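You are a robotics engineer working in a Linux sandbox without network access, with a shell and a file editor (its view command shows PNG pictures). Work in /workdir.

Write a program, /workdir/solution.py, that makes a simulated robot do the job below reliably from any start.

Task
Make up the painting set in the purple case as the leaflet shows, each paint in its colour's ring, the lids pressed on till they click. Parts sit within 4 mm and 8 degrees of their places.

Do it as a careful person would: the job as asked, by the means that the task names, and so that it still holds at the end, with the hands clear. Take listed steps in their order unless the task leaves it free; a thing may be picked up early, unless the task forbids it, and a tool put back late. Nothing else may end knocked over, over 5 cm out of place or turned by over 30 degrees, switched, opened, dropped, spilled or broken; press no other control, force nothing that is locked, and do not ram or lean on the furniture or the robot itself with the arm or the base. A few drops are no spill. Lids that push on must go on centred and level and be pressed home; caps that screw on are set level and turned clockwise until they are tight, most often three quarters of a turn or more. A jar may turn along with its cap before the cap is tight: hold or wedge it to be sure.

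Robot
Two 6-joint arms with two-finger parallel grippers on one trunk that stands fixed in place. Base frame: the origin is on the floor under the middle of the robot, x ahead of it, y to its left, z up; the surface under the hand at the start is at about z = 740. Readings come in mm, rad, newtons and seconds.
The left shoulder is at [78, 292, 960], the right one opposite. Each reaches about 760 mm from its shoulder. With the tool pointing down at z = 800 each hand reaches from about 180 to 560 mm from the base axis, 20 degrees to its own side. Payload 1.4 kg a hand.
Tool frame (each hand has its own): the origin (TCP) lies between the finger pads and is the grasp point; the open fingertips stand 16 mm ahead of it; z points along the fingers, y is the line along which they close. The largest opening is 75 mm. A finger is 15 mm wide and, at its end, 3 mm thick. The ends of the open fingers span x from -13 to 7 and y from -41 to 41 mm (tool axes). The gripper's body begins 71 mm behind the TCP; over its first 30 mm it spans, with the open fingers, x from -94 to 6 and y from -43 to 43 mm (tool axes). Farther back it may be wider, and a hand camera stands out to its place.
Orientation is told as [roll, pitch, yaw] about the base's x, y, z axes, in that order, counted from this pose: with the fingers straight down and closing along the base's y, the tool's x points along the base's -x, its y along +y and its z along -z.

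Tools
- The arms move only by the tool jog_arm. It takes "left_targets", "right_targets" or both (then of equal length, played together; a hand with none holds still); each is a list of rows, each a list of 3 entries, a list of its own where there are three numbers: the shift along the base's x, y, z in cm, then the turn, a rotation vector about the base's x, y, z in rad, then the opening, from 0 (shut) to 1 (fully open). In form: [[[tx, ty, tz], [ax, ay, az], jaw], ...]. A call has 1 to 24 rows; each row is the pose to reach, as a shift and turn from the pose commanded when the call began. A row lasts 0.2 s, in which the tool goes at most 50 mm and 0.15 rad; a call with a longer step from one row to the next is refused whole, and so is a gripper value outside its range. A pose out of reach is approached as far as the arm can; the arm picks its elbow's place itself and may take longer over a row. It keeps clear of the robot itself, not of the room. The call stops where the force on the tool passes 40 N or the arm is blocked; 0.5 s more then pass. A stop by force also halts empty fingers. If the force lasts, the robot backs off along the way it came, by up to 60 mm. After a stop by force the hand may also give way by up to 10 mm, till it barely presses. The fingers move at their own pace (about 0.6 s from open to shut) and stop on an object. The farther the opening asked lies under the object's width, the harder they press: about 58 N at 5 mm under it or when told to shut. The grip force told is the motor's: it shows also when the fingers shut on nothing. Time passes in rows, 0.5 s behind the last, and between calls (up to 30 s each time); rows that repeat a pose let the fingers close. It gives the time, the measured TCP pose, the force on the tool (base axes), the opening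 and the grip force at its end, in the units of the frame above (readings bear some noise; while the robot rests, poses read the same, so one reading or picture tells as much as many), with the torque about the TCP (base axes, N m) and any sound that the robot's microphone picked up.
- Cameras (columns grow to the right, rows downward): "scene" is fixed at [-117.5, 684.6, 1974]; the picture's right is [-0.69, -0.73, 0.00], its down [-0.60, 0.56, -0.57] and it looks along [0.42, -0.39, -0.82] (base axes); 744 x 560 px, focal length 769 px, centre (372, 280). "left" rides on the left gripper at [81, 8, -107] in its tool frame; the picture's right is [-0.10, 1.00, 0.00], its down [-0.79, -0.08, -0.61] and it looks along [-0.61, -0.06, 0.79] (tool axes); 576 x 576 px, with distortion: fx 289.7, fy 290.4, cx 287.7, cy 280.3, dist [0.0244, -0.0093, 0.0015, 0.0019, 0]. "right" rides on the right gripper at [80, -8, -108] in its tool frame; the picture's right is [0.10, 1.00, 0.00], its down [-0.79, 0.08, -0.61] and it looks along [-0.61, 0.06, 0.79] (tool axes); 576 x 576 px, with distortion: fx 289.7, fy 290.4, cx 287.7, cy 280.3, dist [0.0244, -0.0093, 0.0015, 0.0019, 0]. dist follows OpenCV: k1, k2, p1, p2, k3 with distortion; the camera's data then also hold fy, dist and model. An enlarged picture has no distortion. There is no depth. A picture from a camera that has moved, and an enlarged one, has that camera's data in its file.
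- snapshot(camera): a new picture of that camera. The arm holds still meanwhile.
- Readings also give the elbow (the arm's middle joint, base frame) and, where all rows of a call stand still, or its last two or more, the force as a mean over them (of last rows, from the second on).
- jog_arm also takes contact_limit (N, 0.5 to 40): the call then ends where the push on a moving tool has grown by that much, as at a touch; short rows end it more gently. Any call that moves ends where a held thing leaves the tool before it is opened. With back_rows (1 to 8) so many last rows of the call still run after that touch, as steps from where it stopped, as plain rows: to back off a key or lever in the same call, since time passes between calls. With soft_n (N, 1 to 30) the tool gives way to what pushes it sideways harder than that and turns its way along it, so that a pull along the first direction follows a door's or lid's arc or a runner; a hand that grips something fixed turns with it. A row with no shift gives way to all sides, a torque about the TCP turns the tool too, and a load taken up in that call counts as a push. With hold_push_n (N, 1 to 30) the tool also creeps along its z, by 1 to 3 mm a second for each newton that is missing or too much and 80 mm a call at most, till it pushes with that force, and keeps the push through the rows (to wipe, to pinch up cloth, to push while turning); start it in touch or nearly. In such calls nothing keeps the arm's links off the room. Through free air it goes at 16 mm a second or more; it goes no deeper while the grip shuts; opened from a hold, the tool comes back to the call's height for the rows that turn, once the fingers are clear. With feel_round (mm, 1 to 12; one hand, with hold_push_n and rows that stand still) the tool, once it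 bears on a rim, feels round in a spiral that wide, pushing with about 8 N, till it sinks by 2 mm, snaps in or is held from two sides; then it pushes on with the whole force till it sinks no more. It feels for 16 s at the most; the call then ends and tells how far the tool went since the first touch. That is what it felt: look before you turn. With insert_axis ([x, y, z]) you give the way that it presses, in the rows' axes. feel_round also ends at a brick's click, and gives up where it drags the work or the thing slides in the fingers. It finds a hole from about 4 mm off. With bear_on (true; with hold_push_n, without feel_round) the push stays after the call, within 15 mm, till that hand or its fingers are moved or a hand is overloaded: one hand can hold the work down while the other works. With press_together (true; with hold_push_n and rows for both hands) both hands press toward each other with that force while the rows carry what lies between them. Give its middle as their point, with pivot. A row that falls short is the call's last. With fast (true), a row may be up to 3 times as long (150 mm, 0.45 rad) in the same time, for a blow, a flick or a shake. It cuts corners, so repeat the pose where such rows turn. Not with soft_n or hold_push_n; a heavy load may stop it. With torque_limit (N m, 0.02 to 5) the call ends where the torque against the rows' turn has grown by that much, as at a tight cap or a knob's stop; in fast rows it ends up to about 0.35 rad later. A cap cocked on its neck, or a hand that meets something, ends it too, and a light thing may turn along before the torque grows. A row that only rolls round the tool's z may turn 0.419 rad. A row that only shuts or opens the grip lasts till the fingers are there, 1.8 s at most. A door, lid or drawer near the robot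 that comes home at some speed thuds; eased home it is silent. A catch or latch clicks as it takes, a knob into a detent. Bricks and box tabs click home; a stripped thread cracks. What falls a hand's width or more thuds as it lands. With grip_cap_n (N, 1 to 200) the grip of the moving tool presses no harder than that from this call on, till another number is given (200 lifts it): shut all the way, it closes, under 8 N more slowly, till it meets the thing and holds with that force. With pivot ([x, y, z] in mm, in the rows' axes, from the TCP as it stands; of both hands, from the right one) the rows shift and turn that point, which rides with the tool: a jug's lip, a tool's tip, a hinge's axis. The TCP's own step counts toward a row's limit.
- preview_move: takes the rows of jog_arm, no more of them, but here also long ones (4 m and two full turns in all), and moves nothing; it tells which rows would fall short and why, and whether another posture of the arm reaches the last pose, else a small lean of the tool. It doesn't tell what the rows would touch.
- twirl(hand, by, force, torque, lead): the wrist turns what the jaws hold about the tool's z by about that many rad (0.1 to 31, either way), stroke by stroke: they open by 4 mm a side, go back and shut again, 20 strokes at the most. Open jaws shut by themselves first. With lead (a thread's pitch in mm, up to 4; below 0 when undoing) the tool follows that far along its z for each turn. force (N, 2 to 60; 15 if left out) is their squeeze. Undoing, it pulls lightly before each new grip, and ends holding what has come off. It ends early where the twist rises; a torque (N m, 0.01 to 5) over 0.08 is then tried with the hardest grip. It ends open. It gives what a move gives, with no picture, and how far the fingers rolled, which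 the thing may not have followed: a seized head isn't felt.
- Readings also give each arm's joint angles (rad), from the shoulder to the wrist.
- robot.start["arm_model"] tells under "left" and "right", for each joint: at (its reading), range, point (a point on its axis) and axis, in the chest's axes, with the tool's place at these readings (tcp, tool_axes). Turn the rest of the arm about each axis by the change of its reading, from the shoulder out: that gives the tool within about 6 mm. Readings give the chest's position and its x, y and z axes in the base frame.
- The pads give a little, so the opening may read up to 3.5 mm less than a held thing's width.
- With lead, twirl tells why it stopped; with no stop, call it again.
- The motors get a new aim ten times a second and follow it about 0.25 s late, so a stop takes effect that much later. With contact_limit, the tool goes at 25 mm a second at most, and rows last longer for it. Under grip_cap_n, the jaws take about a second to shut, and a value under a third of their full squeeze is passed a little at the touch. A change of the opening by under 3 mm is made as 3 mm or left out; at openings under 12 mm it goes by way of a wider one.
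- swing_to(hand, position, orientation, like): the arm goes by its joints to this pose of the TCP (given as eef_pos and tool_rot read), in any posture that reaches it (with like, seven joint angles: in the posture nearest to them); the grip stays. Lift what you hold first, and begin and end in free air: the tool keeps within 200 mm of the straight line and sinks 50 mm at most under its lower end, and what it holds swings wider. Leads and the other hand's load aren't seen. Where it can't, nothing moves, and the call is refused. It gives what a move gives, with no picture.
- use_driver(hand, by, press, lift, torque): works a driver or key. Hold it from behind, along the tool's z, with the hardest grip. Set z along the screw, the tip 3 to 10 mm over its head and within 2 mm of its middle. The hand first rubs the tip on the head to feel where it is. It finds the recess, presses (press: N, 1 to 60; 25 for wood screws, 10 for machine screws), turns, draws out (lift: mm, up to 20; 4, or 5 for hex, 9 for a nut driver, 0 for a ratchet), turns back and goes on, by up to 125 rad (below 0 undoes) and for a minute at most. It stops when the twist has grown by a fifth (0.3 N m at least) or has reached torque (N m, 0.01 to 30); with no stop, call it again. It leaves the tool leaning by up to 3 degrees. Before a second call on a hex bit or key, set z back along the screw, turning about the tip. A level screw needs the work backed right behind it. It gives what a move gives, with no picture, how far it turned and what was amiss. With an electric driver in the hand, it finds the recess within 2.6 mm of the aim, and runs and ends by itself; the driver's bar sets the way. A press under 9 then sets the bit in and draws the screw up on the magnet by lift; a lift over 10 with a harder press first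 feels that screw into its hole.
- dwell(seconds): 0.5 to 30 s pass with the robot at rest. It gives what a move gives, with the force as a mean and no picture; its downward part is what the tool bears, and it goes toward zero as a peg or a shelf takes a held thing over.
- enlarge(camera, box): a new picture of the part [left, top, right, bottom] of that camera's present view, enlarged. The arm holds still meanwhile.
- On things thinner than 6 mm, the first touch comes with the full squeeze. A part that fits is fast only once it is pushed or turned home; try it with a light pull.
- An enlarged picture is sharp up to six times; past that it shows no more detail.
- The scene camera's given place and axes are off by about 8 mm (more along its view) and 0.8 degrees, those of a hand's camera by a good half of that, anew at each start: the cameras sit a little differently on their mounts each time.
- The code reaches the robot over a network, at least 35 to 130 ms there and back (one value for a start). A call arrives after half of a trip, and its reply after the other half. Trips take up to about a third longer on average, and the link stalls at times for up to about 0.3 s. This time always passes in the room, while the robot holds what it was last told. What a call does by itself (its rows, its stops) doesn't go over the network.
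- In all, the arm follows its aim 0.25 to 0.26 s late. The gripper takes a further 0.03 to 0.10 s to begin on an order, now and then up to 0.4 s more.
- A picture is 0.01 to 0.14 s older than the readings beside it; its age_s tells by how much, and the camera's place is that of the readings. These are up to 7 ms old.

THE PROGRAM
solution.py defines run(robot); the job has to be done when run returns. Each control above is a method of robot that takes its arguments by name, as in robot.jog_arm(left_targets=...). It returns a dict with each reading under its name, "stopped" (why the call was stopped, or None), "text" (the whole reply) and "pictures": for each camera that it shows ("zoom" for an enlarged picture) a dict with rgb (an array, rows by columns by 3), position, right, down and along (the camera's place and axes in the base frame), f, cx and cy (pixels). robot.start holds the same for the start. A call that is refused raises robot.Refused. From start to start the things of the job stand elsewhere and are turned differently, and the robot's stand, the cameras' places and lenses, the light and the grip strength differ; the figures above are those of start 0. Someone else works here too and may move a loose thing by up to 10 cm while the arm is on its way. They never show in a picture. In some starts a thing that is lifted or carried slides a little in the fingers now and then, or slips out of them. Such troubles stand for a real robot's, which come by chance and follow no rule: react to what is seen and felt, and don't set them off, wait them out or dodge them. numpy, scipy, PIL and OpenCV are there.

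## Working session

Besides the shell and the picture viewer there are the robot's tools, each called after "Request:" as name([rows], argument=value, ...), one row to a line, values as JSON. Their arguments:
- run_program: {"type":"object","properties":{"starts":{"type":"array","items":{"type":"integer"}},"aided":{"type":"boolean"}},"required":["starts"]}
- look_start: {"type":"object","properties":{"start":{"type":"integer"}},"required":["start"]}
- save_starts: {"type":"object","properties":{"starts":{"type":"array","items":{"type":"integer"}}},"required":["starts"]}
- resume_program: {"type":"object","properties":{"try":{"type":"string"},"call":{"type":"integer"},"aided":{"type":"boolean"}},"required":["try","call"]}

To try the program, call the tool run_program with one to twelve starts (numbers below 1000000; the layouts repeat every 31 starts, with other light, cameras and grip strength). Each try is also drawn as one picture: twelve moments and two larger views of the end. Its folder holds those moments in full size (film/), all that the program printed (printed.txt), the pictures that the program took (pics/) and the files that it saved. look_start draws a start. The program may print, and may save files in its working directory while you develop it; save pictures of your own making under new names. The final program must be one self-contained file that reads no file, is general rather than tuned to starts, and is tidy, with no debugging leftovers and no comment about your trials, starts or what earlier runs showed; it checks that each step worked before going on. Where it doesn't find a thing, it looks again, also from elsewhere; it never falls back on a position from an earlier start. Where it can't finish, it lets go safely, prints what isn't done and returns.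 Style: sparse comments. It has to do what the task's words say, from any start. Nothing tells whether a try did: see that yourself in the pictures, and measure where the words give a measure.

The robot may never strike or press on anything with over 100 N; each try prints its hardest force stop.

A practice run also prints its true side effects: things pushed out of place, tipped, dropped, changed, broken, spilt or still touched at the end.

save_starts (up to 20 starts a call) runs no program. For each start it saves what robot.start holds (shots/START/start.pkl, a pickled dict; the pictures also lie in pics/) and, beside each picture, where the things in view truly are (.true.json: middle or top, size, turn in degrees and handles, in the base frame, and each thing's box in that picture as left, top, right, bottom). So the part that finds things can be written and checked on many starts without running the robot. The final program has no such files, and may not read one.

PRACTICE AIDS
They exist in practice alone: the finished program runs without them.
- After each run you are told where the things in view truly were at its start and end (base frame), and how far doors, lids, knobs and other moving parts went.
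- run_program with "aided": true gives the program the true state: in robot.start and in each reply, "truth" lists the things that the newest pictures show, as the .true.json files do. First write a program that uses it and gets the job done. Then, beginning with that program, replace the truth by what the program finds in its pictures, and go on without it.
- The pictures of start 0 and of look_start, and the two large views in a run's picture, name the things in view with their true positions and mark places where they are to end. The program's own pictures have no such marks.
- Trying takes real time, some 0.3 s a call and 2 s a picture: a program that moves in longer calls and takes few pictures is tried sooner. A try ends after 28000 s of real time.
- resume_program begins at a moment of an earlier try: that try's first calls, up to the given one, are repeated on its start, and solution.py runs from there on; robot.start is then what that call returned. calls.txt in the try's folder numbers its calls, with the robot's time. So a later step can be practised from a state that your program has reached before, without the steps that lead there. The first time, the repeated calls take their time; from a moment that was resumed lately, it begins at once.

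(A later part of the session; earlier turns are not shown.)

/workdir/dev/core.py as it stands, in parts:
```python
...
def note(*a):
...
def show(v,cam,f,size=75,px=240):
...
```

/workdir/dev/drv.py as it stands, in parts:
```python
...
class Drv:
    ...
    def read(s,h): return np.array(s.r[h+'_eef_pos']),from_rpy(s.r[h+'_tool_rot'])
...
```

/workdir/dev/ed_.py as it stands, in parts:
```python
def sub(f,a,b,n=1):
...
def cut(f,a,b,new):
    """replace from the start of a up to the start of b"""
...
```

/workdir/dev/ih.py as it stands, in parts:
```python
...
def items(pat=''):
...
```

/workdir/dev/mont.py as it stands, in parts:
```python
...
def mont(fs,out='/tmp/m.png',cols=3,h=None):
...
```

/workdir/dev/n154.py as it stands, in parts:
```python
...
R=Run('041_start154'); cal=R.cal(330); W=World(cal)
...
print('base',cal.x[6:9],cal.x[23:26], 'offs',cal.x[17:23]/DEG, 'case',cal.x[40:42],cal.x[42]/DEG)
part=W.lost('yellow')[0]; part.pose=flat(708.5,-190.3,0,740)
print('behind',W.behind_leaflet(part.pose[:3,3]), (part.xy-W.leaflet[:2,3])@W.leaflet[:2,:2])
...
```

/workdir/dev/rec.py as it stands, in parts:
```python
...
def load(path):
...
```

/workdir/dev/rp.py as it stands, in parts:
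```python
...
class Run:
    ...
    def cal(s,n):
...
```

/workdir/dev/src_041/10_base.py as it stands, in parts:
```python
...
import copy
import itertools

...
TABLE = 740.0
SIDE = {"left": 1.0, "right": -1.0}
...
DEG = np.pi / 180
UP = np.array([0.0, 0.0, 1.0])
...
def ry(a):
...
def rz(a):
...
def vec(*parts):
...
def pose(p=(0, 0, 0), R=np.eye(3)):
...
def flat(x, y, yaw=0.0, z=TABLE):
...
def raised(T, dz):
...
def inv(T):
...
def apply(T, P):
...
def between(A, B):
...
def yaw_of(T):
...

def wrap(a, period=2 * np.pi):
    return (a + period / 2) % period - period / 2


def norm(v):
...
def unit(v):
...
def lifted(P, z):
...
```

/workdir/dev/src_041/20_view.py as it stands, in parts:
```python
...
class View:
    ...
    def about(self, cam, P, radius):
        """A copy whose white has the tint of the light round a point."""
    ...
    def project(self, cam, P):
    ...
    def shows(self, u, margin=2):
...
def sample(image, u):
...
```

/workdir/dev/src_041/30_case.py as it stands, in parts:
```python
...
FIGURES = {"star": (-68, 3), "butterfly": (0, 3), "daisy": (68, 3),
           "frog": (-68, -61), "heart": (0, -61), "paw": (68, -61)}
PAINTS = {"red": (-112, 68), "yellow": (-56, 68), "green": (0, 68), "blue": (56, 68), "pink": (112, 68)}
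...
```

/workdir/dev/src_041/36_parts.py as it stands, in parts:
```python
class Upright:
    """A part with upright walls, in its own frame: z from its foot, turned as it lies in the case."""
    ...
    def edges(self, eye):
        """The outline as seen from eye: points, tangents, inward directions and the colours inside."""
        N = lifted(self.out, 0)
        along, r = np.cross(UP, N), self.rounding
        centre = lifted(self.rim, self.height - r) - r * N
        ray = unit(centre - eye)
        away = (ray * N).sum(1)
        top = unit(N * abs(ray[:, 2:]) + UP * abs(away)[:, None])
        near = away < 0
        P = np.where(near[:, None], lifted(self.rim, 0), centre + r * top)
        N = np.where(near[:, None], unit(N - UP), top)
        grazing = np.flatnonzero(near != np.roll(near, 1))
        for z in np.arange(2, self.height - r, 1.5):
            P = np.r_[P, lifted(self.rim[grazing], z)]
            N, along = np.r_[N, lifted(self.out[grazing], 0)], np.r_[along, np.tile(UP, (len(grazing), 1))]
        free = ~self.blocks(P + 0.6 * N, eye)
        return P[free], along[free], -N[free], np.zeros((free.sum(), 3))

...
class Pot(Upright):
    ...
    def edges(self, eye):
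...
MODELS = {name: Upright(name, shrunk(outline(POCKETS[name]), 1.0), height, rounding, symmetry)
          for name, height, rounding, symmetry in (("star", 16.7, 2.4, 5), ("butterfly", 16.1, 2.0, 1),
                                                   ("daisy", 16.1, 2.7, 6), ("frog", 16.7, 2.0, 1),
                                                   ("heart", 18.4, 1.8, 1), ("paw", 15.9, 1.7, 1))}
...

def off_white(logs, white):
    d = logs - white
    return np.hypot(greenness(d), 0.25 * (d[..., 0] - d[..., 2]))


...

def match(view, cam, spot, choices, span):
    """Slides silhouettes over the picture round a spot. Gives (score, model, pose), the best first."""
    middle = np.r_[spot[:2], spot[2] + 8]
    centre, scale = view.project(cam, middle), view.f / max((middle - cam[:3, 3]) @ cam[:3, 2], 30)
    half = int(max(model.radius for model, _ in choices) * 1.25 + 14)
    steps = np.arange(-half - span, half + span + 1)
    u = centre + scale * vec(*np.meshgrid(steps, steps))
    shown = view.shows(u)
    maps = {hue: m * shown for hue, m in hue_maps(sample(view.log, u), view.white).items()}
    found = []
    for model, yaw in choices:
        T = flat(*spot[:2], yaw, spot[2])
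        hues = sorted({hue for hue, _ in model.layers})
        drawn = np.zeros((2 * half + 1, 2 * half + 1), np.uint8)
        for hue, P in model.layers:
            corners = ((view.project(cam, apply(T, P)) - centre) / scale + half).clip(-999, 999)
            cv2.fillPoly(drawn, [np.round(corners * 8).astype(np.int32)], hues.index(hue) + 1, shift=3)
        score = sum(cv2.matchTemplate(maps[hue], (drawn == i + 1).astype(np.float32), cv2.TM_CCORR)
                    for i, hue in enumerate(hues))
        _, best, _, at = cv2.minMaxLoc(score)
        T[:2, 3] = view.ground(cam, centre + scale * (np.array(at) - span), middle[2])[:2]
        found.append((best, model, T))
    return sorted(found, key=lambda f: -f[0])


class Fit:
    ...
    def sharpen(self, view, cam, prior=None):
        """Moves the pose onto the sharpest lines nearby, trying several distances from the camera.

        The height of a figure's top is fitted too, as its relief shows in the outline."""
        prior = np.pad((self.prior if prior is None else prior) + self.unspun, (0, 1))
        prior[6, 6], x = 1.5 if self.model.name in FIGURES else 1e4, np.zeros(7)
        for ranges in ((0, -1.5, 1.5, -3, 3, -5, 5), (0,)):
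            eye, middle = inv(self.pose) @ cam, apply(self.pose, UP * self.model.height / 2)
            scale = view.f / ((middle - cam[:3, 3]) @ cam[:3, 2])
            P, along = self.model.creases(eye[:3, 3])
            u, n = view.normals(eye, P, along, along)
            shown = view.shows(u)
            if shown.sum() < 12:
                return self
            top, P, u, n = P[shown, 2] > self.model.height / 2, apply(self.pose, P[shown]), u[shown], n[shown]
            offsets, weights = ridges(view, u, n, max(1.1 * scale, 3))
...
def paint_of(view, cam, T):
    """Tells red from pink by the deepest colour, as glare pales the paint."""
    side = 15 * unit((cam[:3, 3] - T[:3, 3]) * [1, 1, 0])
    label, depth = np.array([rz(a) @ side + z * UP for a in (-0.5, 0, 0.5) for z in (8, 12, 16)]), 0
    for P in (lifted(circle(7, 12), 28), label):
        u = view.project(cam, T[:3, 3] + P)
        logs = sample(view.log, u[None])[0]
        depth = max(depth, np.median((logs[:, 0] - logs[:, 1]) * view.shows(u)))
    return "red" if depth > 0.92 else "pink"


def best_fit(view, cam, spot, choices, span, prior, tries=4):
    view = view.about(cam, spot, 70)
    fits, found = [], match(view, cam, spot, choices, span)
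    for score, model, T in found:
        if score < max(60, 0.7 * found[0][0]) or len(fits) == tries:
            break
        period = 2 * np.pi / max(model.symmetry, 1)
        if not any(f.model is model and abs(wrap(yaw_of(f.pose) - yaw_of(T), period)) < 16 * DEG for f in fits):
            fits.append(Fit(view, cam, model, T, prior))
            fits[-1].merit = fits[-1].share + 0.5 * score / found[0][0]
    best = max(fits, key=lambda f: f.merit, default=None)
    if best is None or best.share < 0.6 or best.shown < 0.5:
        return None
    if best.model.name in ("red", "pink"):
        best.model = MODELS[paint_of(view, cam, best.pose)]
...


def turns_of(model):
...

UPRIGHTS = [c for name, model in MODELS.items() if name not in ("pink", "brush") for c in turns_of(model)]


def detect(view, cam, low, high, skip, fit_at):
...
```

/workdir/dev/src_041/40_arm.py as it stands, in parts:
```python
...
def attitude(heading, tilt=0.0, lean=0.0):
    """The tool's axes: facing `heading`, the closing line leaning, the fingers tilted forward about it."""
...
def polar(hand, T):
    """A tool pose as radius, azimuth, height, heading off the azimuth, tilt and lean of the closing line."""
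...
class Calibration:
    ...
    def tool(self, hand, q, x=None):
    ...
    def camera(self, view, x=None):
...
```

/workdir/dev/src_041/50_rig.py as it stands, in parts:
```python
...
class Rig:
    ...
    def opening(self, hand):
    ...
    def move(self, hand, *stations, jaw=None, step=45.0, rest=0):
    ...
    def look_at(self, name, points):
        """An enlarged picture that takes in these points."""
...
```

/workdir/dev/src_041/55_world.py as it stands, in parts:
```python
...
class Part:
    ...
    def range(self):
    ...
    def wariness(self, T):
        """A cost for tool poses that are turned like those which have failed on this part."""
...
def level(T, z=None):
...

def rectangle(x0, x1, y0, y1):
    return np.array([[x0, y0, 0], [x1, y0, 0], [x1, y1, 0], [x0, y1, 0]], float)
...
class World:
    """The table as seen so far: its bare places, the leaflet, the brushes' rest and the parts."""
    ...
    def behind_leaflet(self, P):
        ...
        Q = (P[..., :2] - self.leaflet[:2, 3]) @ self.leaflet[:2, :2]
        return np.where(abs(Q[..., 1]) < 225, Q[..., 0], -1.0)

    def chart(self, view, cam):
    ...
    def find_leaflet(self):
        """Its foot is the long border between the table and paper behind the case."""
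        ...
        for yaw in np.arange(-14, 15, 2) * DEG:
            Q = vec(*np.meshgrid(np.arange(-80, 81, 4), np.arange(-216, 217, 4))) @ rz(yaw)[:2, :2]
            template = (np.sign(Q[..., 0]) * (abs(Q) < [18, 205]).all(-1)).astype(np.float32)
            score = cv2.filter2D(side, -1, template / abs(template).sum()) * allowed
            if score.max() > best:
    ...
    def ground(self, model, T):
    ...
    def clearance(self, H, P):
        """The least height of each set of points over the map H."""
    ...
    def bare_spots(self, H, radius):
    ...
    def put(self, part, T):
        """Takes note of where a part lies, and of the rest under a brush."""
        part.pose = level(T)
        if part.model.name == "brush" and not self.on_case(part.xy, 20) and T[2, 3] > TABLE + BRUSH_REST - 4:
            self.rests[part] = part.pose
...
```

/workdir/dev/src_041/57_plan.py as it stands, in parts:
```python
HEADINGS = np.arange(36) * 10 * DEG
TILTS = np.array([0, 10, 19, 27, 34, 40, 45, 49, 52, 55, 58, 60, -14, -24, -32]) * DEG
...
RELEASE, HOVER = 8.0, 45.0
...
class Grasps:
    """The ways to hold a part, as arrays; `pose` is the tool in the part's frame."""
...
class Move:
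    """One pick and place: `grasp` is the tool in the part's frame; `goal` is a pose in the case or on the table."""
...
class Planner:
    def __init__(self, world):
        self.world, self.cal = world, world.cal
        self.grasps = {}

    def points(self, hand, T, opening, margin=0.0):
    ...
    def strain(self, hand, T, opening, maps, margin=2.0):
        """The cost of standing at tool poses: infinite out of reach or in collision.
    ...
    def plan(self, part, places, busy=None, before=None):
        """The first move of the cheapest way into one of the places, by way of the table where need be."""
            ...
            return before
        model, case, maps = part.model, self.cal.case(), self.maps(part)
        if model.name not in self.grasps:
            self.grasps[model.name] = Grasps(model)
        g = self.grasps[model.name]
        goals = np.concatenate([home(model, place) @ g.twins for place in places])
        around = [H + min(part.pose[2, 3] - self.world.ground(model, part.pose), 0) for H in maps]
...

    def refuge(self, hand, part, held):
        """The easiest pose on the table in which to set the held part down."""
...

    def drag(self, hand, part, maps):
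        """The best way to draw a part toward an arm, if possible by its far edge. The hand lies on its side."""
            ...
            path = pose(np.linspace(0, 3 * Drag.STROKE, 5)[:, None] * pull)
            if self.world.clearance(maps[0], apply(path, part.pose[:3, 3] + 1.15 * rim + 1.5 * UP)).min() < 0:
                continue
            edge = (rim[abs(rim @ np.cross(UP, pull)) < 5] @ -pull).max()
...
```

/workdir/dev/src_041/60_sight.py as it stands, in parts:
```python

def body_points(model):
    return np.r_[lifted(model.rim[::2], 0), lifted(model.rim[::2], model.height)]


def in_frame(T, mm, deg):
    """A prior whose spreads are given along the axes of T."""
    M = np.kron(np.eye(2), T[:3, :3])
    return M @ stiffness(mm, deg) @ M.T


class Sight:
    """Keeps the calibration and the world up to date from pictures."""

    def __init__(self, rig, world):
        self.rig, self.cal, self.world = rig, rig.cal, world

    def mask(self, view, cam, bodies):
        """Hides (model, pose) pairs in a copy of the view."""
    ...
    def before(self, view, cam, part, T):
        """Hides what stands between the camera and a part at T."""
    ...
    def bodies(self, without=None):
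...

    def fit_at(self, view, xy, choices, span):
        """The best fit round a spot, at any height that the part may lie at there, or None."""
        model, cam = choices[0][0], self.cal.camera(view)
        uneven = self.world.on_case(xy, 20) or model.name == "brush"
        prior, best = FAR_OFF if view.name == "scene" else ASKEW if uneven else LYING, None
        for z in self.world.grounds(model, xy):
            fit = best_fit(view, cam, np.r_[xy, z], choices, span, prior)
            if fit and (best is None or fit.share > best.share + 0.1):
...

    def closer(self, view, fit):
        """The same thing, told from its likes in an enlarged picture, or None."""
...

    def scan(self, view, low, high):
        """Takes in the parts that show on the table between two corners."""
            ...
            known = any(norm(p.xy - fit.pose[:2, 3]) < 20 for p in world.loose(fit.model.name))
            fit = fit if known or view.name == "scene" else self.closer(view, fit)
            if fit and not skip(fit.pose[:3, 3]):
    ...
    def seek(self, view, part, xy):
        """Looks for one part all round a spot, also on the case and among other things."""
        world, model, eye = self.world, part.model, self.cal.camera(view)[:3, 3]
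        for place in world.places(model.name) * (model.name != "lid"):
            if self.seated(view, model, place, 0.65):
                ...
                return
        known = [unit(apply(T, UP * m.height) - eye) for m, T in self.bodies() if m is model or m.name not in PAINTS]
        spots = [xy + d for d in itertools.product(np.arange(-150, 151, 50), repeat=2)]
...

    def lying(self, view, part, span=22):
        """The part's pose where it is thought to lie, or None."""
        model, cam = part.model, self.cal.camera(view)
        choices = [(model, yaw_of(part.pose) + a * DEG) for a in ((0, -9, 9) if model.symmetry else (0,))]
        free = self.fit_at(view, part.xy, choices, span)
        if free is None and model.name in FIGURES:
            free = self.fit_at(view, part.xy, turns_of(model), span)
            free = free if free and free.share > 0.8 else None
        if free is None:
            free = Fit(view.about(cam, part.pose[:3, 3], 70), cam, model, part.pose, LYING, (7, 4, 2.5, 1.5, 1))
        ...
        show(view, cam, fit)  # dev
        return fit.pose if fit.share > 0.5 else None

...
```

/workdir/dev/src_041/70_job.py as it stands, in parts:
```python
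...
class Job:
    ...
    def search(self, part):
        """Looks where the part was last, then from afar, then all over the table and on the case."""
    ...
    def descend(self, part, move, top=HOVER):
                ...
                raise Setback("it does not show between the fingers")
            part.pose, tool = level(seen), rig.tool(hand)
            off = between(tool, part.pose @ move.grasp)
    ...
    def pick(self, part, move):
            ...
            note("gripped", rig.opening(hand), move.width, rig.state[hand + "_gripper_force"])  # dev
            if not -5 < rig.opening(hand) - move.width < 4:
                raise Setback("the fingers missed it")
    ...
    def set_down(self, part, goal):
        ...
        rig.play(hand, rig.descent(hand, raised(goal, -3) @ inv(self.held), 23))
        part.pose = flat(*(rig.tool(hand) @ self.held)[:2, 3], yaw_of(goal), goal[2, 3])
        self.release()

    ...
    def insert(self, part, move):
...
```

View /tmp/m.png

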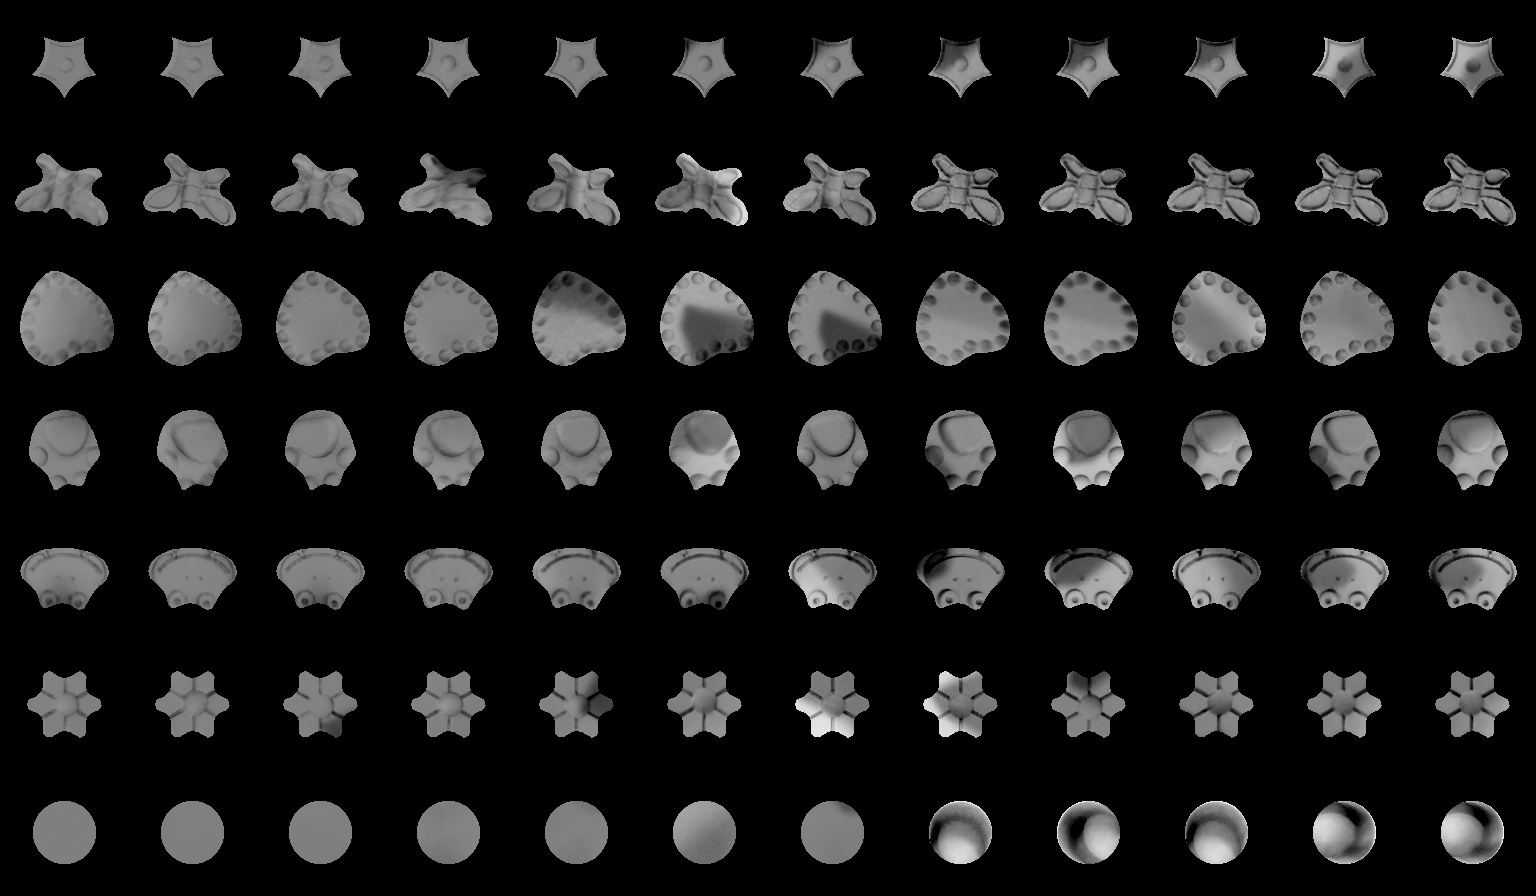

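```bash
cd /workdir && cat > dev/tx3.py <<'E'
import sys; sys.path.insert(0,'dev')
from rp import *
import pickle
D=pickle.load(open('cache/tops.pkl','rb'))
g=vec(*np.meshgrid(*[np.arange(-32,32,0.5)]*2))
for dd in (2.5,3.5):
  for pc in (50,75,95):
    res={}
    for run,n,name,L,sh,eye in D:
        m=MODELS[name]; dep=sample(m.depth,g/m.GRID+159.5)
        inside=(dep>dd)&sh
        w=inside.astype(np.float32)
        bl=lambda s:cv2.GaussianBlur(L*w,(0,0),s)/(cv2.GaussianBlur(w,(0,0),s)+1e-6)
        if inside.sum()<100: continue
        t=np.percentile(abs(bl(1)-bl(4))[inside],pc)
        if name=='lid' and run=='041_start159' and n>355: name='FLIP'
        res.setdefault(name,[]).append(t*1000)
    print(dd,pc,' '.join(f"{k}:{min(v):.0f}-{np.median(v):.0f}-{max(v):.0f}" for k,v in res.items()))
E
python3 dev/tx3.py
```

```text
2.5 50 star:5-15-31 butterfly:13-23-44 heart:7-12-17 paw:8-13-24 frog:11-19-32 daisy:8-15-20 lid:0-1-9 FLIP:17-23-27
2.5 75 star:9-24-47 butterfly:22-38-76 heart:16-25-33 paw:15-23-39 frog:22-40-56 daisy:15-30-44 lid:0-2-18 FLIP:32-40-50
2.5 95 star:19-54-85 butterfly:45-73-155 heart:33-57-77 paw:36-51-87 frog:46-87-121 daisy:49-80-130 lid:1-6-29 FLIP:66-83-102
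3.5 50 star:6-14-29 butterfly:13-24-45 heart:6-11-17 paw:8-13-25 frog:10-19-33 daisy:8-15-21 lid:0-1-10 FLIP:15-22-26
3.5 75 star:10-24-46 butterfly:23-40-74 heart:15-25-33 paw:15-24-43 frog:21-39-59 daisy:16-30-45 lid:0-3-19 FLIP:28-37-50
3.5 95 star:20-56-78 butterfly:46-72-149 heart:33-57-76 paw:35-52-92 frog:45-85-126 daisy:50-81-140 lid:0-5-30 FLIP:56-67-98
```

```bash
cd /workdir/dev && python3 - <<'E'
from ed_ import *
# base
sub('10_base.py','''def wrap(a, period''','''def slant(T):
    """By how many degrees a pose is off upright."""
    return np.arccos(T[..., 2, 2].clip(-1, 1)) / DEG


def wrap(a, period''')
# parts
sub('36_parts.py','''        N = lifted(self.out, 0)
        along, r = np.cross(UP, N), self.rounding
''','''        if eye[2] < 0:
            mirror, top = np.array([1, 1, -1]), UP * self.height
            P, along, inward, tints = Upright.edges(self, eye * mirror + top)
            return P * mirror + top, along * mirror, inward * mirror, tints
        N = lifted(self.out, 0)
        along, r = np.cross(UP, N), self.rounding
''')
sub('60_sight.py','''def body_points(model):
    return np.r_[lifted(model.rim[::2], 0), lifted(model.rim[::2], model.height)]


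''','')
sub('36_parts.py','''def off_white(logs, white):''','''def body_points(model):
    return np.r_[lifted(model.rim[::2], 0), lifted(model.rim[::2], model.height)]


def middle_of(model, T):
    return apply(T, UP * model.height / 2)


def resting(model, R):
    """The poses of a part turned by R, with its middle over the origin and its lowest point level with it."""
    low = (R[..., 2, :] @ body_points(model).T).min(-1)
    return pose(-vec(R[..., 0, 2] * model.height / 2, R[..., 1, 2] * model.height / 2, low), R)


def off_white(logs, white):''')
sub('36_parts.py','''def match(view, cam, spot, choices, span):''','''def match(view, cam, spot, choices, span, lean=np.eye(3)):''')
sub('36_parts.py','''        T = flat(*spot[:2], yaw, spot[2])
        hues''','''        T = pose(spot) @ resting(model, lean @ rz(yaw))
        hues''')
sub('36_parts.py','''        T[:2, 3] = view.ground(cam, centre + scale * (np.array(at) - span), middle[2])[:2]
''','''        T[:3, 3] += view.ground(cam, centre + scale * (np.array(at) - span), middle[2]) - middle
''')
sub('36_parts.py','''            eye, middle = inv(self.pose) @ cam, apply(self.pose, UP * self.model.height / 2)''','''            eye, middle = inv(self.pose) @ cam, middle_of(self.model, self.pose)''')
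sub('36_parts.py','''    side = 15 * unit((cam[:3, 3] - T[:3, 3]) * [1, 1, 0])''','''    side = 15 * unit(apply(inv(T), cam[:3, 3]) * [1, 1, 0])''')
sub('36_parts.py','''        u = view.project(cam, T[:3, 3] + P)
        logs = sample(view.log, u[None])[0]''','''        u = view.project(cam, apply(T, P))
        logs = sample(view.log, u[None])[0]''')
sub('36_parts.py','''def best_fit(view, cam, spot, choices, span, prior, tries=4):
    view = view.about(cam, spot, 70)
    fits, found = [], match(view, cam, spot, choices, span)
    for score, model, T in found:
        if score < max(60, 0.7 * found[0][0]) or len(fits) == tries:
            break
        period = 2 * np.pi / max(model.symmetry, 1)
        if not any(f.model is model and abs(wrap(yaw_of(f.pose) - yaw_of(T), period)) < 16 * DEG for f in fits):
''','''def face_agrees(view, cam, model, T):
    """Whether the face that shows in a close-up is the right one: a lid's top and a figure's foot are plain."""
    lid, rise = model.name == "lid", unit(cam[:3, 3] - middle_of(model, T)) @ T[:3, 2]
    if not (lid or model.name in FIGURES) or abs(rise) < 0.4:
        return True
    P = vec(*np.mgrid[-32:32:0.5, -32:32:0.5], (rise > 0) * model.height)
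    u = view.project(cam, apply(T, P))
    inside = (sample(model.depth, P / model.GRID + 159.5) > 3) & view.shows(u)
    if inside.sum() < 1000:
        return True
    light = np.dstack([sample(view.log, u).mean(-1) * inside, inside])
    fine, broad = [np.divide(*cv2.GaussianBlur(light, (0, 0), blur)[inside].T) for blur in (1, 4)]
    plain = np.percentile(abs(fine - broad), 95) < (0.042 if lid else 0.013)
    return plain == ((rise > 0) == lid)


def best_fit(view, cam, spot, choices, span, prior, lean):
    view = view.about(cam, spot, 70)
    fits, found = [], match(view, cam, spot, choices, span, lean)
    for score, model, T in found:
        if score < max(60, 0.7 * found[0][0]) or len(fits) == (2 if slant(lean) else 4):
            break
        turns = [yaw_of(f.pose[:3, :3].T @ T[:3, :3]) for f in fits if f.model is model]
        if all(abs(wrap(a, 2 * np.pi / max(model.symmetry, 1))) > 16 * DEG for a in turns):
''')
sub('36_parts.py','''UPRIGHTS = [c for name, model in MODELS.items() if name not in ("pink", "brush") for c in turns_of(model)]
''','''UPRIGHTS = [c for name, model in MODELS.items() if name not in ("pink", "brush") for c in turns_of(model)]
LEANS = [rz(a * DEG) @ ry(b * DEG) for a in range(0, 360, 30) for b in (35, 55, 90)] + [ry(np.pi)]
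''')
# world
sub('55_world.py','''def rectangle(''','''def upset(T):
    """Whether a part at T leans too far to be taken in the usual way."""
    return slant(T) > 27


def settled(T):
    return T if upset(T) else level(T)


def rectangle(''')
sub('55_world.py','''        part.pose = level(T)
''','''        part.pose = settled(T)
''')
sub('55_world.py','''abs(Q[..., 1]) < 225, Q''','''abs(Q[..., 1]) < 215, Q''')
sub('55_world.py','''np.arange(-216, 217, 4))) @ rz(yaw)[:2, :2]
            template = (np.sign(Q[..., 0]) * (abs(Q) < [18, 205]).all(-1)).astype(np.float32)
''','''np.arange(-240, 241, 4))) @ rz(yaw)[:2, :2]
            paper = (Q[..., 0] > 0) & (abs(Q[..., 1]) < 210)
            template = ((2 * paper - 1) * (abs(Q) < [18, 230]).all(-1)).astype(np.float32)
''')
# sight
sub('60_sight.py','''    def fit_at(self, view, xy, choices, span):''','''    def fit_at(self, view, xy, choices, span, lean=np.eye(3)):''')
sub('60_sight.py','''model.name == "brush"
        prior, best''','''model.name == "brush" or upset(lean)
        prior, best''')
sub('60_sight.py','''choices, span, prior)''','''choices, span, prior, lean)''')
cut('60_sight.py','    def closer(self','    def scan(self','''    def closer(self, view, model, T):
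        """What lies at T, told from its likes in an enlarged picture, or None. A lost part may lie any way up."""
        view, xy = self.rig.look_at(view.name, apply(T, body_points(model) * [3, 3, 1])), T[:2, 3]
        if model.name == "brush":
            return self.fit_at(view, xy, [(model, yaw_of(T))], 16)

        def merit(fit):
            agrees = fit and face_agrees(view, self.cal.camera(view), fit.model, fit.pose)
            return fit.share - 0.12 * upset(fit.pose) if agrees else 0

        fits = [self.fit_at(view, xy, UPRIGHTS, 16)]
        if merit(fits[0]) < 0.8:
            for lost in {p.model for p in self.world.lost() if p.near is not None and p.model.name != "brush"}:
                fits += [self.fit_at(view, xy, turns_of(lost), 22, lean) for lean in LEANS]
        best = max(fits, key=merit)
        note("closer", model.name, T[:3, 3], best and (best.model.name, best.pose[:3, 3], slant(best.pose), best.share), merit(best))  # dev
        best and show(view, self.cal.camera(view), best)  # dev
        return best if merit(best) >= 0.6 else None

''')
sub('60_sight.py','''else self.closer(view, fit)''','''else self.closer(view, fit.model, fit.pose)''')
cut('60_sight.py','''        world, model, eye = self.world, part.model, self.cal.camera(view)[:3, 3]''','''        for place in world.places''','''        world, model, cam = self.world, part.model, self.cal.camera(view)
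''')
cut('60_sight.py','''        known = [unit(apply(T, UP * m.height) - eye)''','''    def lying(''','''        bodies = [(m, T) for m, T in self.bodies() if m is model or m.name not in PAINTS]
        known = [unit(apply(T, UP * m.height) - cam[:3, 3]) for m, T in bodies]
        spots = [xy + d for d in itertools.product(np.arange(-150, 151, 50), repeat=2)]
        spots = [spot for spot in spots if world.behind_leaflet(spot) < 0]
        fits = [self.fit_at(view, spot, turns_of(model), 30) for spot in spots]
        fits = sorted((f for f in fits if f and f.model is model), key=lambda f: -f.share)
        for T in [f.pose for f in fits] + self.patches(view, model, spots):
            ray = apply(T, UP * model.height) - cam[:3, 3]
            if all(norm(unit(ray) - k) * norm(ray) > 12 for k in known):
                known.append(unit(ray))
                fit = self.closer(view, model, T)
                if fit and fit.model is model:
                    world.put(part, fit.pose)
                    return

    def patches(self, view, model, spots):
        """Rough poses for the largest patches of a part's colours that no known part accounts for."""
        cam = self.cal.camera(view)
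        view = self.mask(view, cam, self.bodies())
        found = [match(view, cam, np.r_[spot, TABLE], [(model, 0)], 30)[0] for spot in spots]
        found = sorted((f for f in found if f[0] > 200), key=lambda f: -f[0])
        return [T for _, _, T in found if self.world.behind_leaflet(T[:2, 3] + [25, 0]) < 0][:4]

''')
sub('60_sight.py','''        model, cam = part.model, self.cal.camera(view)
        choices = [(model, yaw_of(part.pose) + a * DEG)''','''        model, cam = part.model, self.cal.camera(view)
        if upset(part.pose):
            fit = self.fit_at(view, middle_of(model, part.pose)[:2], [(model, 0)], span, part.pose[:3, :3])
            note("upset", model.name, fit and (between(part.pose, fit.pose)[:3], slant(fit.pose), fit.share))  # dev
            fit and show(view, cam, fit)  # dev
            return fit.pose if fit and face_agrees(view, cam, model, fit.pose) else None
        choices = [(model, yaw_of(part.pose) + a * DEG)''')
sub('60_sight.py','''        return fit.pose if fit.share > 0.5 else None''','''        return fit.pose if fit.share > 0.5 and face_agrees(view, cam, model, fit.pose) else None''')
E
cd .. && python3 dev/build.py && sed -n 1,20p dev/ed_.py && sed -i "s/^part=W.lost/print('rest')\npart=W.lost/" dev/n154.py && python3 dev/n154.py | head -8
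```

```text
def sub(f,a,b,n=1):
    s=open('/workdir/src/'+f).read()
    assert s.count(a)>=1,(f,a)
    assert n==0 or s.count(a)==n,(f,a,s.count(a))
    open('/workdir/src/'+f,'w').write(s.replace(a,b))
def cut(f,a,b,new):
    """replace from the start of a up to the start of b"""
    s=open('/workdir/src/'+f).read()
    assert s.count(a)==1,(f,a,s.count(a))
    i=s.index(a); j=s.index(b,i+1) if b else len(s)
    open('/workdir/src/'+f,'w').write(s[:i]+new+s[j:])
leaflet [684.  60.] 0.0
base [ 2.1  0.7 -0.8] [-2.1  0.9 -3.4] offs [ 0.2  0.7 -0.5  0.   0.8 -0.1] case [360.3  62.9] -100.5298324830631
rest
behind -1.0 [  24.5 -250.3]
left grasp free inf with inf drag free inf with inf
right grasp free 1.202581370790153 with 2.015255328190962 drag free 1.202581370790153 with 1.202581370790153
   0 40 6.3 inf
   10 40 4.9 inf
```

```bash
cd /workdir && cat > dev/lf.py <<'E'
import sys; sys.path.insert(0,'dev')
from rp import *
import re
ims=[]
for d in sorted(glob.glob('runs/04[01]_*')):
    R=Run(d[5:]); n0=int(re.search(r'\[(\d+)\] scan scene',open(d+'/notes.txt').read()).group(1)); cal=R.cal(n0); W=World(cal)
    vs=[R.view(n,cal) for n in range(n0-9,n0+1) if R.L[n]['call']=='enlarge']
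    for v in vs: W.chart(v,cal.camera(v))
    W.find_leaflet(); print(d,None if W.leaflet is None else (W.leaflet[:2,3],round(yaw_of(W.leaflet)/DEG)))
    if W.leaflet is None: continue
    P=apply(W.leaflet,vec(*np.meshgrid(np.arange(-30,30,1.),np.arange(-260,260,1.)),0)); im=np.zeros(P.shape,np.uint8)
    for v in vs[::-1]:
        u=v.project(cal.camera(v),P); s=v.shows(u)
        im[s]=sample(v.rgb,u)[s]
    im[45,20:45]=im[475,20:45]=(255,0,0); im[::8,30]=(255,0,0); ims.append(im)
cv2.imwrite('/tmp/m.png',np.hstack(ims)[...,::-1])
E
python3 dev/lf.py
```

```text
runs/040_start110 (array([772., 188.]), -2)
runs/040_start125 (array([720.,  64.]), 0)
runs/040_start126 (array([736., -60.]), -2)
runs/040_start127 (array([704.,  52.]), 4)
runs/040_start128 (array([764.,  64.]), 0)
runs/040_start130 (array([680.,  36.]), 0)
runs/040_start133 (array([712.,  48.]), -2)
runs/040_start135 (array([720., -20.]), -4)
runs/040_start138 (array([728.,  80.]), 0)
runs/040_start139 (array([708.,  64.]), 0)
runs/040_start142 (array([720.,  24.]), 0)
runs/040_start24 (array([628., 132.]), 4)
runs/041_start137 (array([728., 100.]), 0)
runs/041_start140 (array([776., -40.]), 0)
runs/041_start143 (array([ 684., -184.]), 2)
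runs/041_start144 (array([680.,  48.]), 0)
runs/041_start146 (array([ 680., -140.]), 2)
runs/041_start147 (array([756., -56.]), 0)
runs/041_start148 (array([628., 140.]), 4)
runs/041_start149 (array([ 676., -112.]), 0)
runs/041_start151 (array([732., -28.]), 0)
runs/041_start154 (array([684.,  56.]), 0)
runs/041_start155 (array([788.,  44.]), 0)
runs/041_start159 (array([764.,  56.]), 0)
```

View /tmp/m.png

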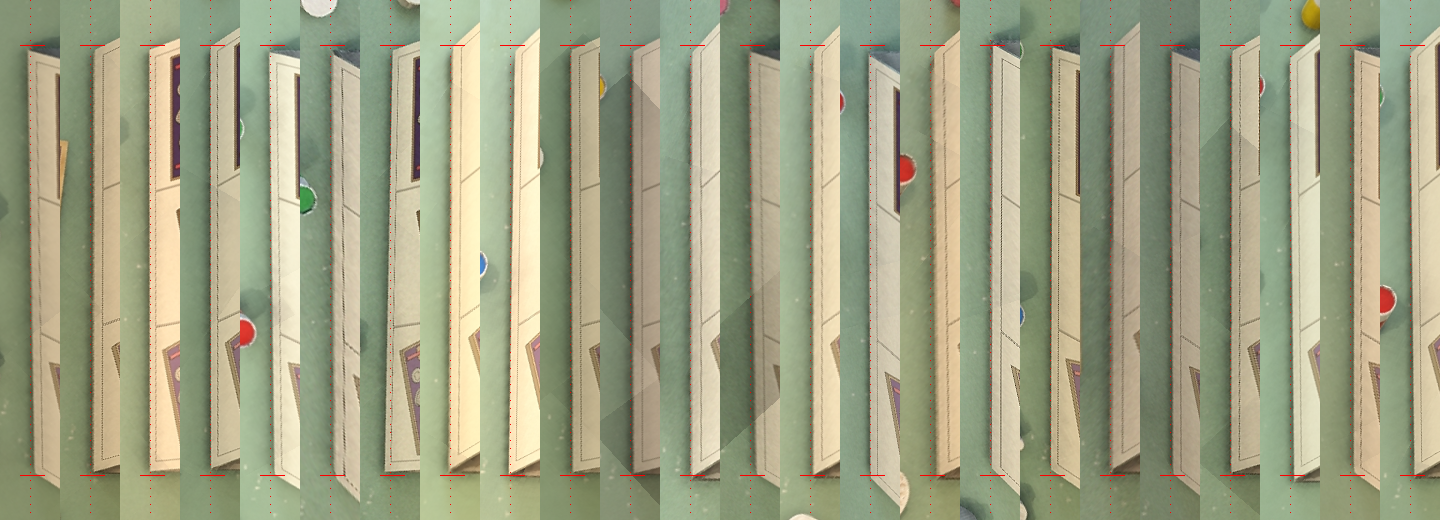

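```bash
cd /workdir/dev && python3 - <<'E'
from ed_ import *
sub('57_plan.py','''            if self.world.clearance(maps[0], apply(path, part.pose[:3, 3] + 1.15 * rim + 1.5 * UP)).min() < 0:
''','''            front = part.pose[:3, 3] + 1.15 * rim[rim @ pull > 0] + 1.5 * UP
            if self.world.clearance(maps[0], apply(path, front)).min() < 0:
''')
sub('57_plan.py','''        self.world, self.cal = world, world.cal
        self.grasps = {}
''','''        self.world, self.cal = world, world.cal
        self.grasps = functools.lru_cache(Grasps)
''')
sub('10_base.py','import itertools','import functools\nimport itertools')
sub('57_plan.py','''        model, case, maps = part.model, self.cal.case(), self.maps(part)
        if model.name not in self.grasps:
            self.grasps[model.name] = Grasps(model)
        g = self.grasps[model.name]
''','''        if upset(part.pose):
            return self.turn_up(part, before)
        model, case, maps, g = part.model, self.cal.case(), self.maps(part), self.grasps(part.model)
''')
cut('57_plan.py','    def refuge(self','    def drag(self','''    def turn_up(self, part, before):
        """The move that turns an upset part furthest toward its foot; one that is upside down ends on its edge.

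        The part is gripped like a lid that lies at its middle, on two walls that stand upright."""
        maps, g, body = self.maps(part), copy.copy(self.grasps(MODELS["lid"])), apply(part.pose, body_points(part.model))
        middle, axis = middle_of(part.model, part.pose), part.pose[:3, 2]
        T = flat(*middle[:2], 0, max(middle[2] - 12, body[:, 2].min())) @ g.pose
        across = (body - middle) @ T[:, :3, 1].T
        T[:, :3, 3] += T[:, :3, 1] * (across.max(0) + across.min(0))[:, None] / 2
        g.pose, g.width = inv(part.pose) @ T, np.ptp(across, axis=0)
        g.opening = np.minimum(g.width + 18, 75)
        left = slant(attitude(0, TILTS[:, None]) @ inv(g.pose)[:, :3, :3]).min(0)
        cost = left / 3 + (T[:, :3, 1] @ axis / 0.2) ** 2 + (g.width - 50).clip(0) / 3 + part.wariness(T)
        moves = []
        for hand in SIDE:
            total = cost + self.strain(hand, T, g.opening, maps)
            if before:
                total += 4 * ((np.arange(len(T)) != before.index) | (hand != before.hand))
            moves.append(Move(hand, g, total.argmin(), None, None, total.min()))
        best = min(moves, key=lambda m: m.cost)
        best.goal = self.refuge(best.hand, part, inv(best.grasp))
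        return best if np.isfinite(best.cost) else None

    def refuge(self, hand, part, held):
        """The easiest pose on the table in which to let the held part go, as near upright as may be."""
        maps, width = self.maps(part), np.ptp(apply(held, body_points(part.model))[:, 1])
        spots = self.world.bare_spots(maps[0], part.model.radius + 20)
        spots = spots[norm(spots - part.xy).argsort()[:25]]
        turns = resting(part.model, attitude(HEADINGS[:, None], TILTS).reshape(-1, 3, 3) @ held[:3, :3])
        goals, least = part.pose[None], []
        for gap in (0, 3, 7):
            goals = np.r_[goals, (flat(spots[:, :1], spots[:, 1:], 0, TABLE + gap) @ turns).reshape(-1, 4, 4)]
        cost = self.strain(hand, goals @ inv(held), width + RELEASE, maps) + slant(goals) / 3
        cost[1:] += np.repeat([0, 1.5, 3], len(spots) * len(turns))
        return goals[np.argmin(cost + norm(goals[:, :2, 3] - part.xy) / 100)]

''')
sub('57_plan.py','''        goals, least = part.pose[None], []
        for gap in (0, 3, 7):
            goals = np.r_[goals, (flat(spots[:, :1], spots[:, 1:], 0, TABLE + gap) @ turns).reshape(-1, 4, 4)]
        cost = self.strain(hand, goals @ inv(held), width + RELEASE, maps) + slant(goals) / 3
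        cost[1:] += np.repeat([0, 1.5, 3], len(spots) * len(turns))
        return goals[np.argmin(cost + norm(goals[:, :2, 3] - part.xy) / 100)]
''','''        goals = np.r_[part.pose[None], (flat(spots[:, :1], spots[:, 1:]) @ turns).reshape(-1, 4, 4)]
        gaps = np.array([[0], [3], [7]])
        cost = self.strain(hand, raised(goals, gaps) @ inv(held), width + RELEASE, maps) + gaps / 2
        gap, i = divmod(np.argmin(cost + slant(goals) / 3 + norm(goals[:, :2, 3] - part.xy) / 100), len(goals))
        return raised(goals[i], gaps[gap, 0])
''')
sub('70_job.py','''            part.pose, tool = level(seen), rig.tool(hand)''','''            part.pose, tool = settled(seen), rig.tool(hand)''')
sub('70_job.py','''            if not -5 < rig.opening(hand) - move.width < 4:''','''            if not -5 < (rig.opening(hand) - move.width) / (3 if upset(part.pose) else 1) < 4:''')
sub('70_job.py','''        part.pose = flat(*(rig.tool(hand) @ self.held)[:2, 3], yaw_of(goal), goal[2, 3])
''','''        T = pose(np.r_[(rig.tool(hand) @ self.held)[:2, 3], goal[2, 3]], goal[:3, :3])
        part.pose = T if slant(T) > 65 else level(T, self.world.ground(part.model, T))
''')
E
cd .. && python3 dev/build.py && cat > dev/up1.py <<'E'
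import sys,time; sys.path.insert(0,'dev')
from rp import *
class FakeRig:
    def __init__(s,R,cal,n): s.cal,s.R,s.n=cal,R,n
    def look_at(s,name,P): return s.R.view(s.n,s.cal)
for run,name,xy,pairs in (('041_start155','daisy',(635,182),((183,185),(187,189))),('041_start159','lid',(579,-119),((311,312),))):
    R=Run(run)
    for n0,n in pairs:
        cal=R.cal(n); W=World(cal); S=Sight(FakeRig(R,cal,n),W); part=W.lost(name)[0]; part.near=np.array(xy)+[-30,-30]
        t0=time.time(); f=S.closer(R.view(n0,cal),MODELS[name],flat(xy[0]-8,xy[1]+3)); print(time.time()-t0)
        print('middle',middle_of(f.model,f.pose),'axis',f.pose[:3,2]*100)
        print('patches',[T[:3,3] for T in S.patches(R.view(n0,cal),f.model,[part.near+d for d in itertools.product(np.arange(-150,151,50),repeat=2)])])
        W.green[:]=(W.grid[...,0]>200)&(abs(W.grid[...,1]-60)<640)
        W.put(part,f.pose); P=Planner(W)
        for k in range(3):
            t0=time.time(); m=P.plan(part,[name])
            T=part.pose@m.grasp; print(m.hand,'cost',round(m.cost,1),'take',polar(m.hand,T)*[1,57.3,1,57.3,57.3,57.3],'w',m.width,'leave',polar(m.hand,m.goal@m.grasp)*[1,57.3,1,57.3,57.3,57.3],'slant',slant(m.goal),m.goal[:3,3],round(time.time()-t0,1))
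            part.pose=m.goal
            if not upset(part.pose): break
mont(core._IMS,cols=4,h=300)
E
python3 dev/up1.py
```

```text
[0] closer daisy [627. 185. 740.] ('daisy', array([629.3, 183. , 753.9]), np.float64(38.93375605782981), np.float64(0.7736955150344862)) 0.65
1.6947276592254639
middle [634.3 183.  760.2] axis [62.8  0.2 77.8]
patches [array([465.4,  66.1, 740. ]), array([463. ,  64.5, 740. ]), array([476.2,  54.9, 740. ]), array([450.1,  54. , 740. ])]
left cost 6.7 take [579.2 -11.7 767.9  11.7  34.   -0. ] w 42.888812157367084 leave [592.2  -3.9 760.2   3.9  52.   -0. ] slant 20.933900561794037 [657.1 260.  747.6] 0.8
[0] closer daisy [627. 185. 740.] ('daisy', array([623.9, 180.4, 753.3]), np.float64(59.53042031136154), np.float64(0.6946326115109775)) 0.57
1.798936367034912Traceback (most recent call last):
  File "/workdir/dev/up1.py", line 11, in <module>
    print('middle',middle_of(f.model,f.pose),'axis',f.pose[:3,2]*100)
                             ^^^^^^^
AttributeError: 'NoneType' object has no attribute 'model'
```

View /tmp/m.png

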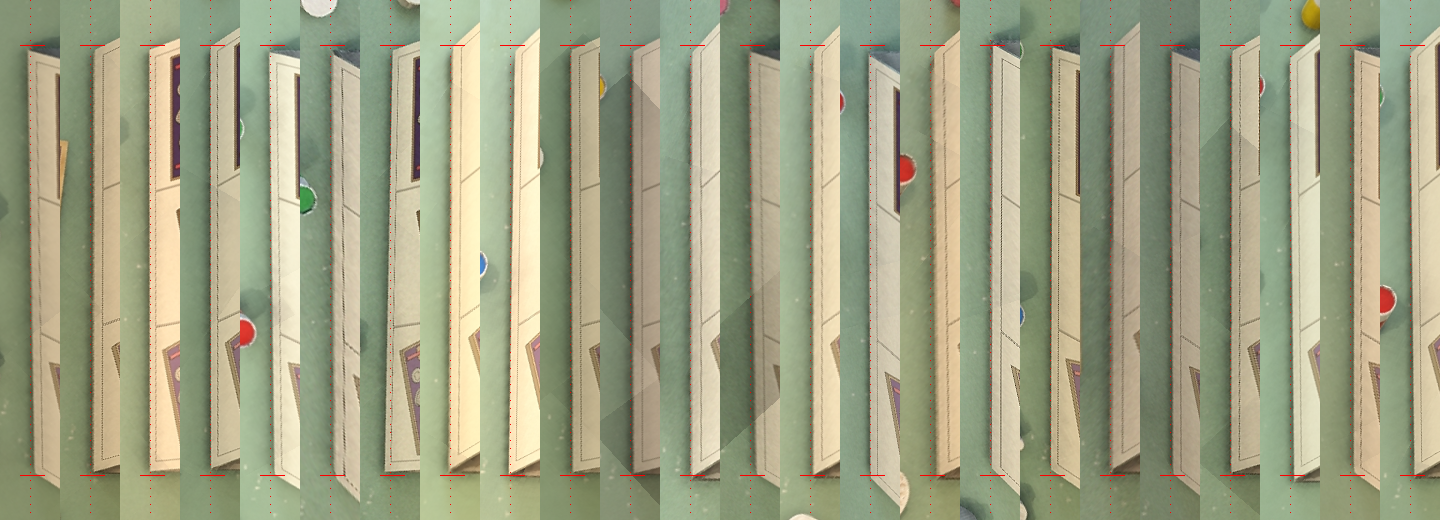

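```bash
cd /workdir && sed -i "s/^        print('middle'/        if f is None: continue\n        print('middle'/" dev/up1.py && python3 dev/up1.py
```

```text
[0] closer daisy [627. 185. 740.] ('daisy', array([629.3, 183. , 753.9]), np.float64(38.93375605782981), np.float64(0.7736955150344862)) 0.65
1.8987758159637451
middle [634.3 183.  760.2] axis [62.8  0.2 77.8]
patches [array([465.4,  66.1, 740. ]), array([463. ,  64.5, 740. ]), array([476.2,  54.9, 740. ]), array([450.1,  54. , 740. ])]
left cost 6.7 take [579.2 -11.7 767.9  11.7  34.   -0. ] w 42.888812157367084 leave [592.2  -3.9 760.2   3.9  52.   -0. ] slant 20.933900561794037 [657.1 260.  747.6] 0.9
[0] closer daisy [627. 185. 740.] ('daisy', array([623.9, 180.4, 753.3]), np.float64(59.53042031136154), np.float64(0.6946326115109775)) 0.57
1.860687494277954
[0] closer lid [ 571. -116.  740.] ('lid', array([ 578.4, -119.9,  752.2]), np.float64(179.36592043217573), np.float64(0.9965532591054966)) 0.88
1.2723925113677979
middle [ 578.3 -119.9  746.4] axis [  -1.1    0.1 -100. ]
patches [array([468.1,  20.3, 740. ]), array([ 607.8, -236.3,  740. ]), array([476.9,  15.5, 740. ]), array([536.3,  16.5, 740. ])]
right cost 29.7 take [ 547.9   18.9  760.5 -108.9  -32.     0. ] w 35.1024430562469 leave [527.1  15.9 761.  -35.9  55.   -0. ] slant 93.04032065925871 [ 574.5 -157.9  758.1] 0.8
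right cost 17.4 take [534.3  15.4 766.  -35.4  19.   -0. ] w 35.10244305624691 leave [531.2  15.6 761.5 -35.6  55.   -0. ] slant 57.04277191880858 [ 575.4 -158.3  754.7] 0.6
right cost 5.4 take [534.3  15.4 766.1 -35.4  19.   -0. ] w 35.10244305624688 leave [531.3  15.6 756.6 -35.6  52.   -0. ] slant 24.048338379334 [ 577.8 -159.1  747.1] 0.6
```

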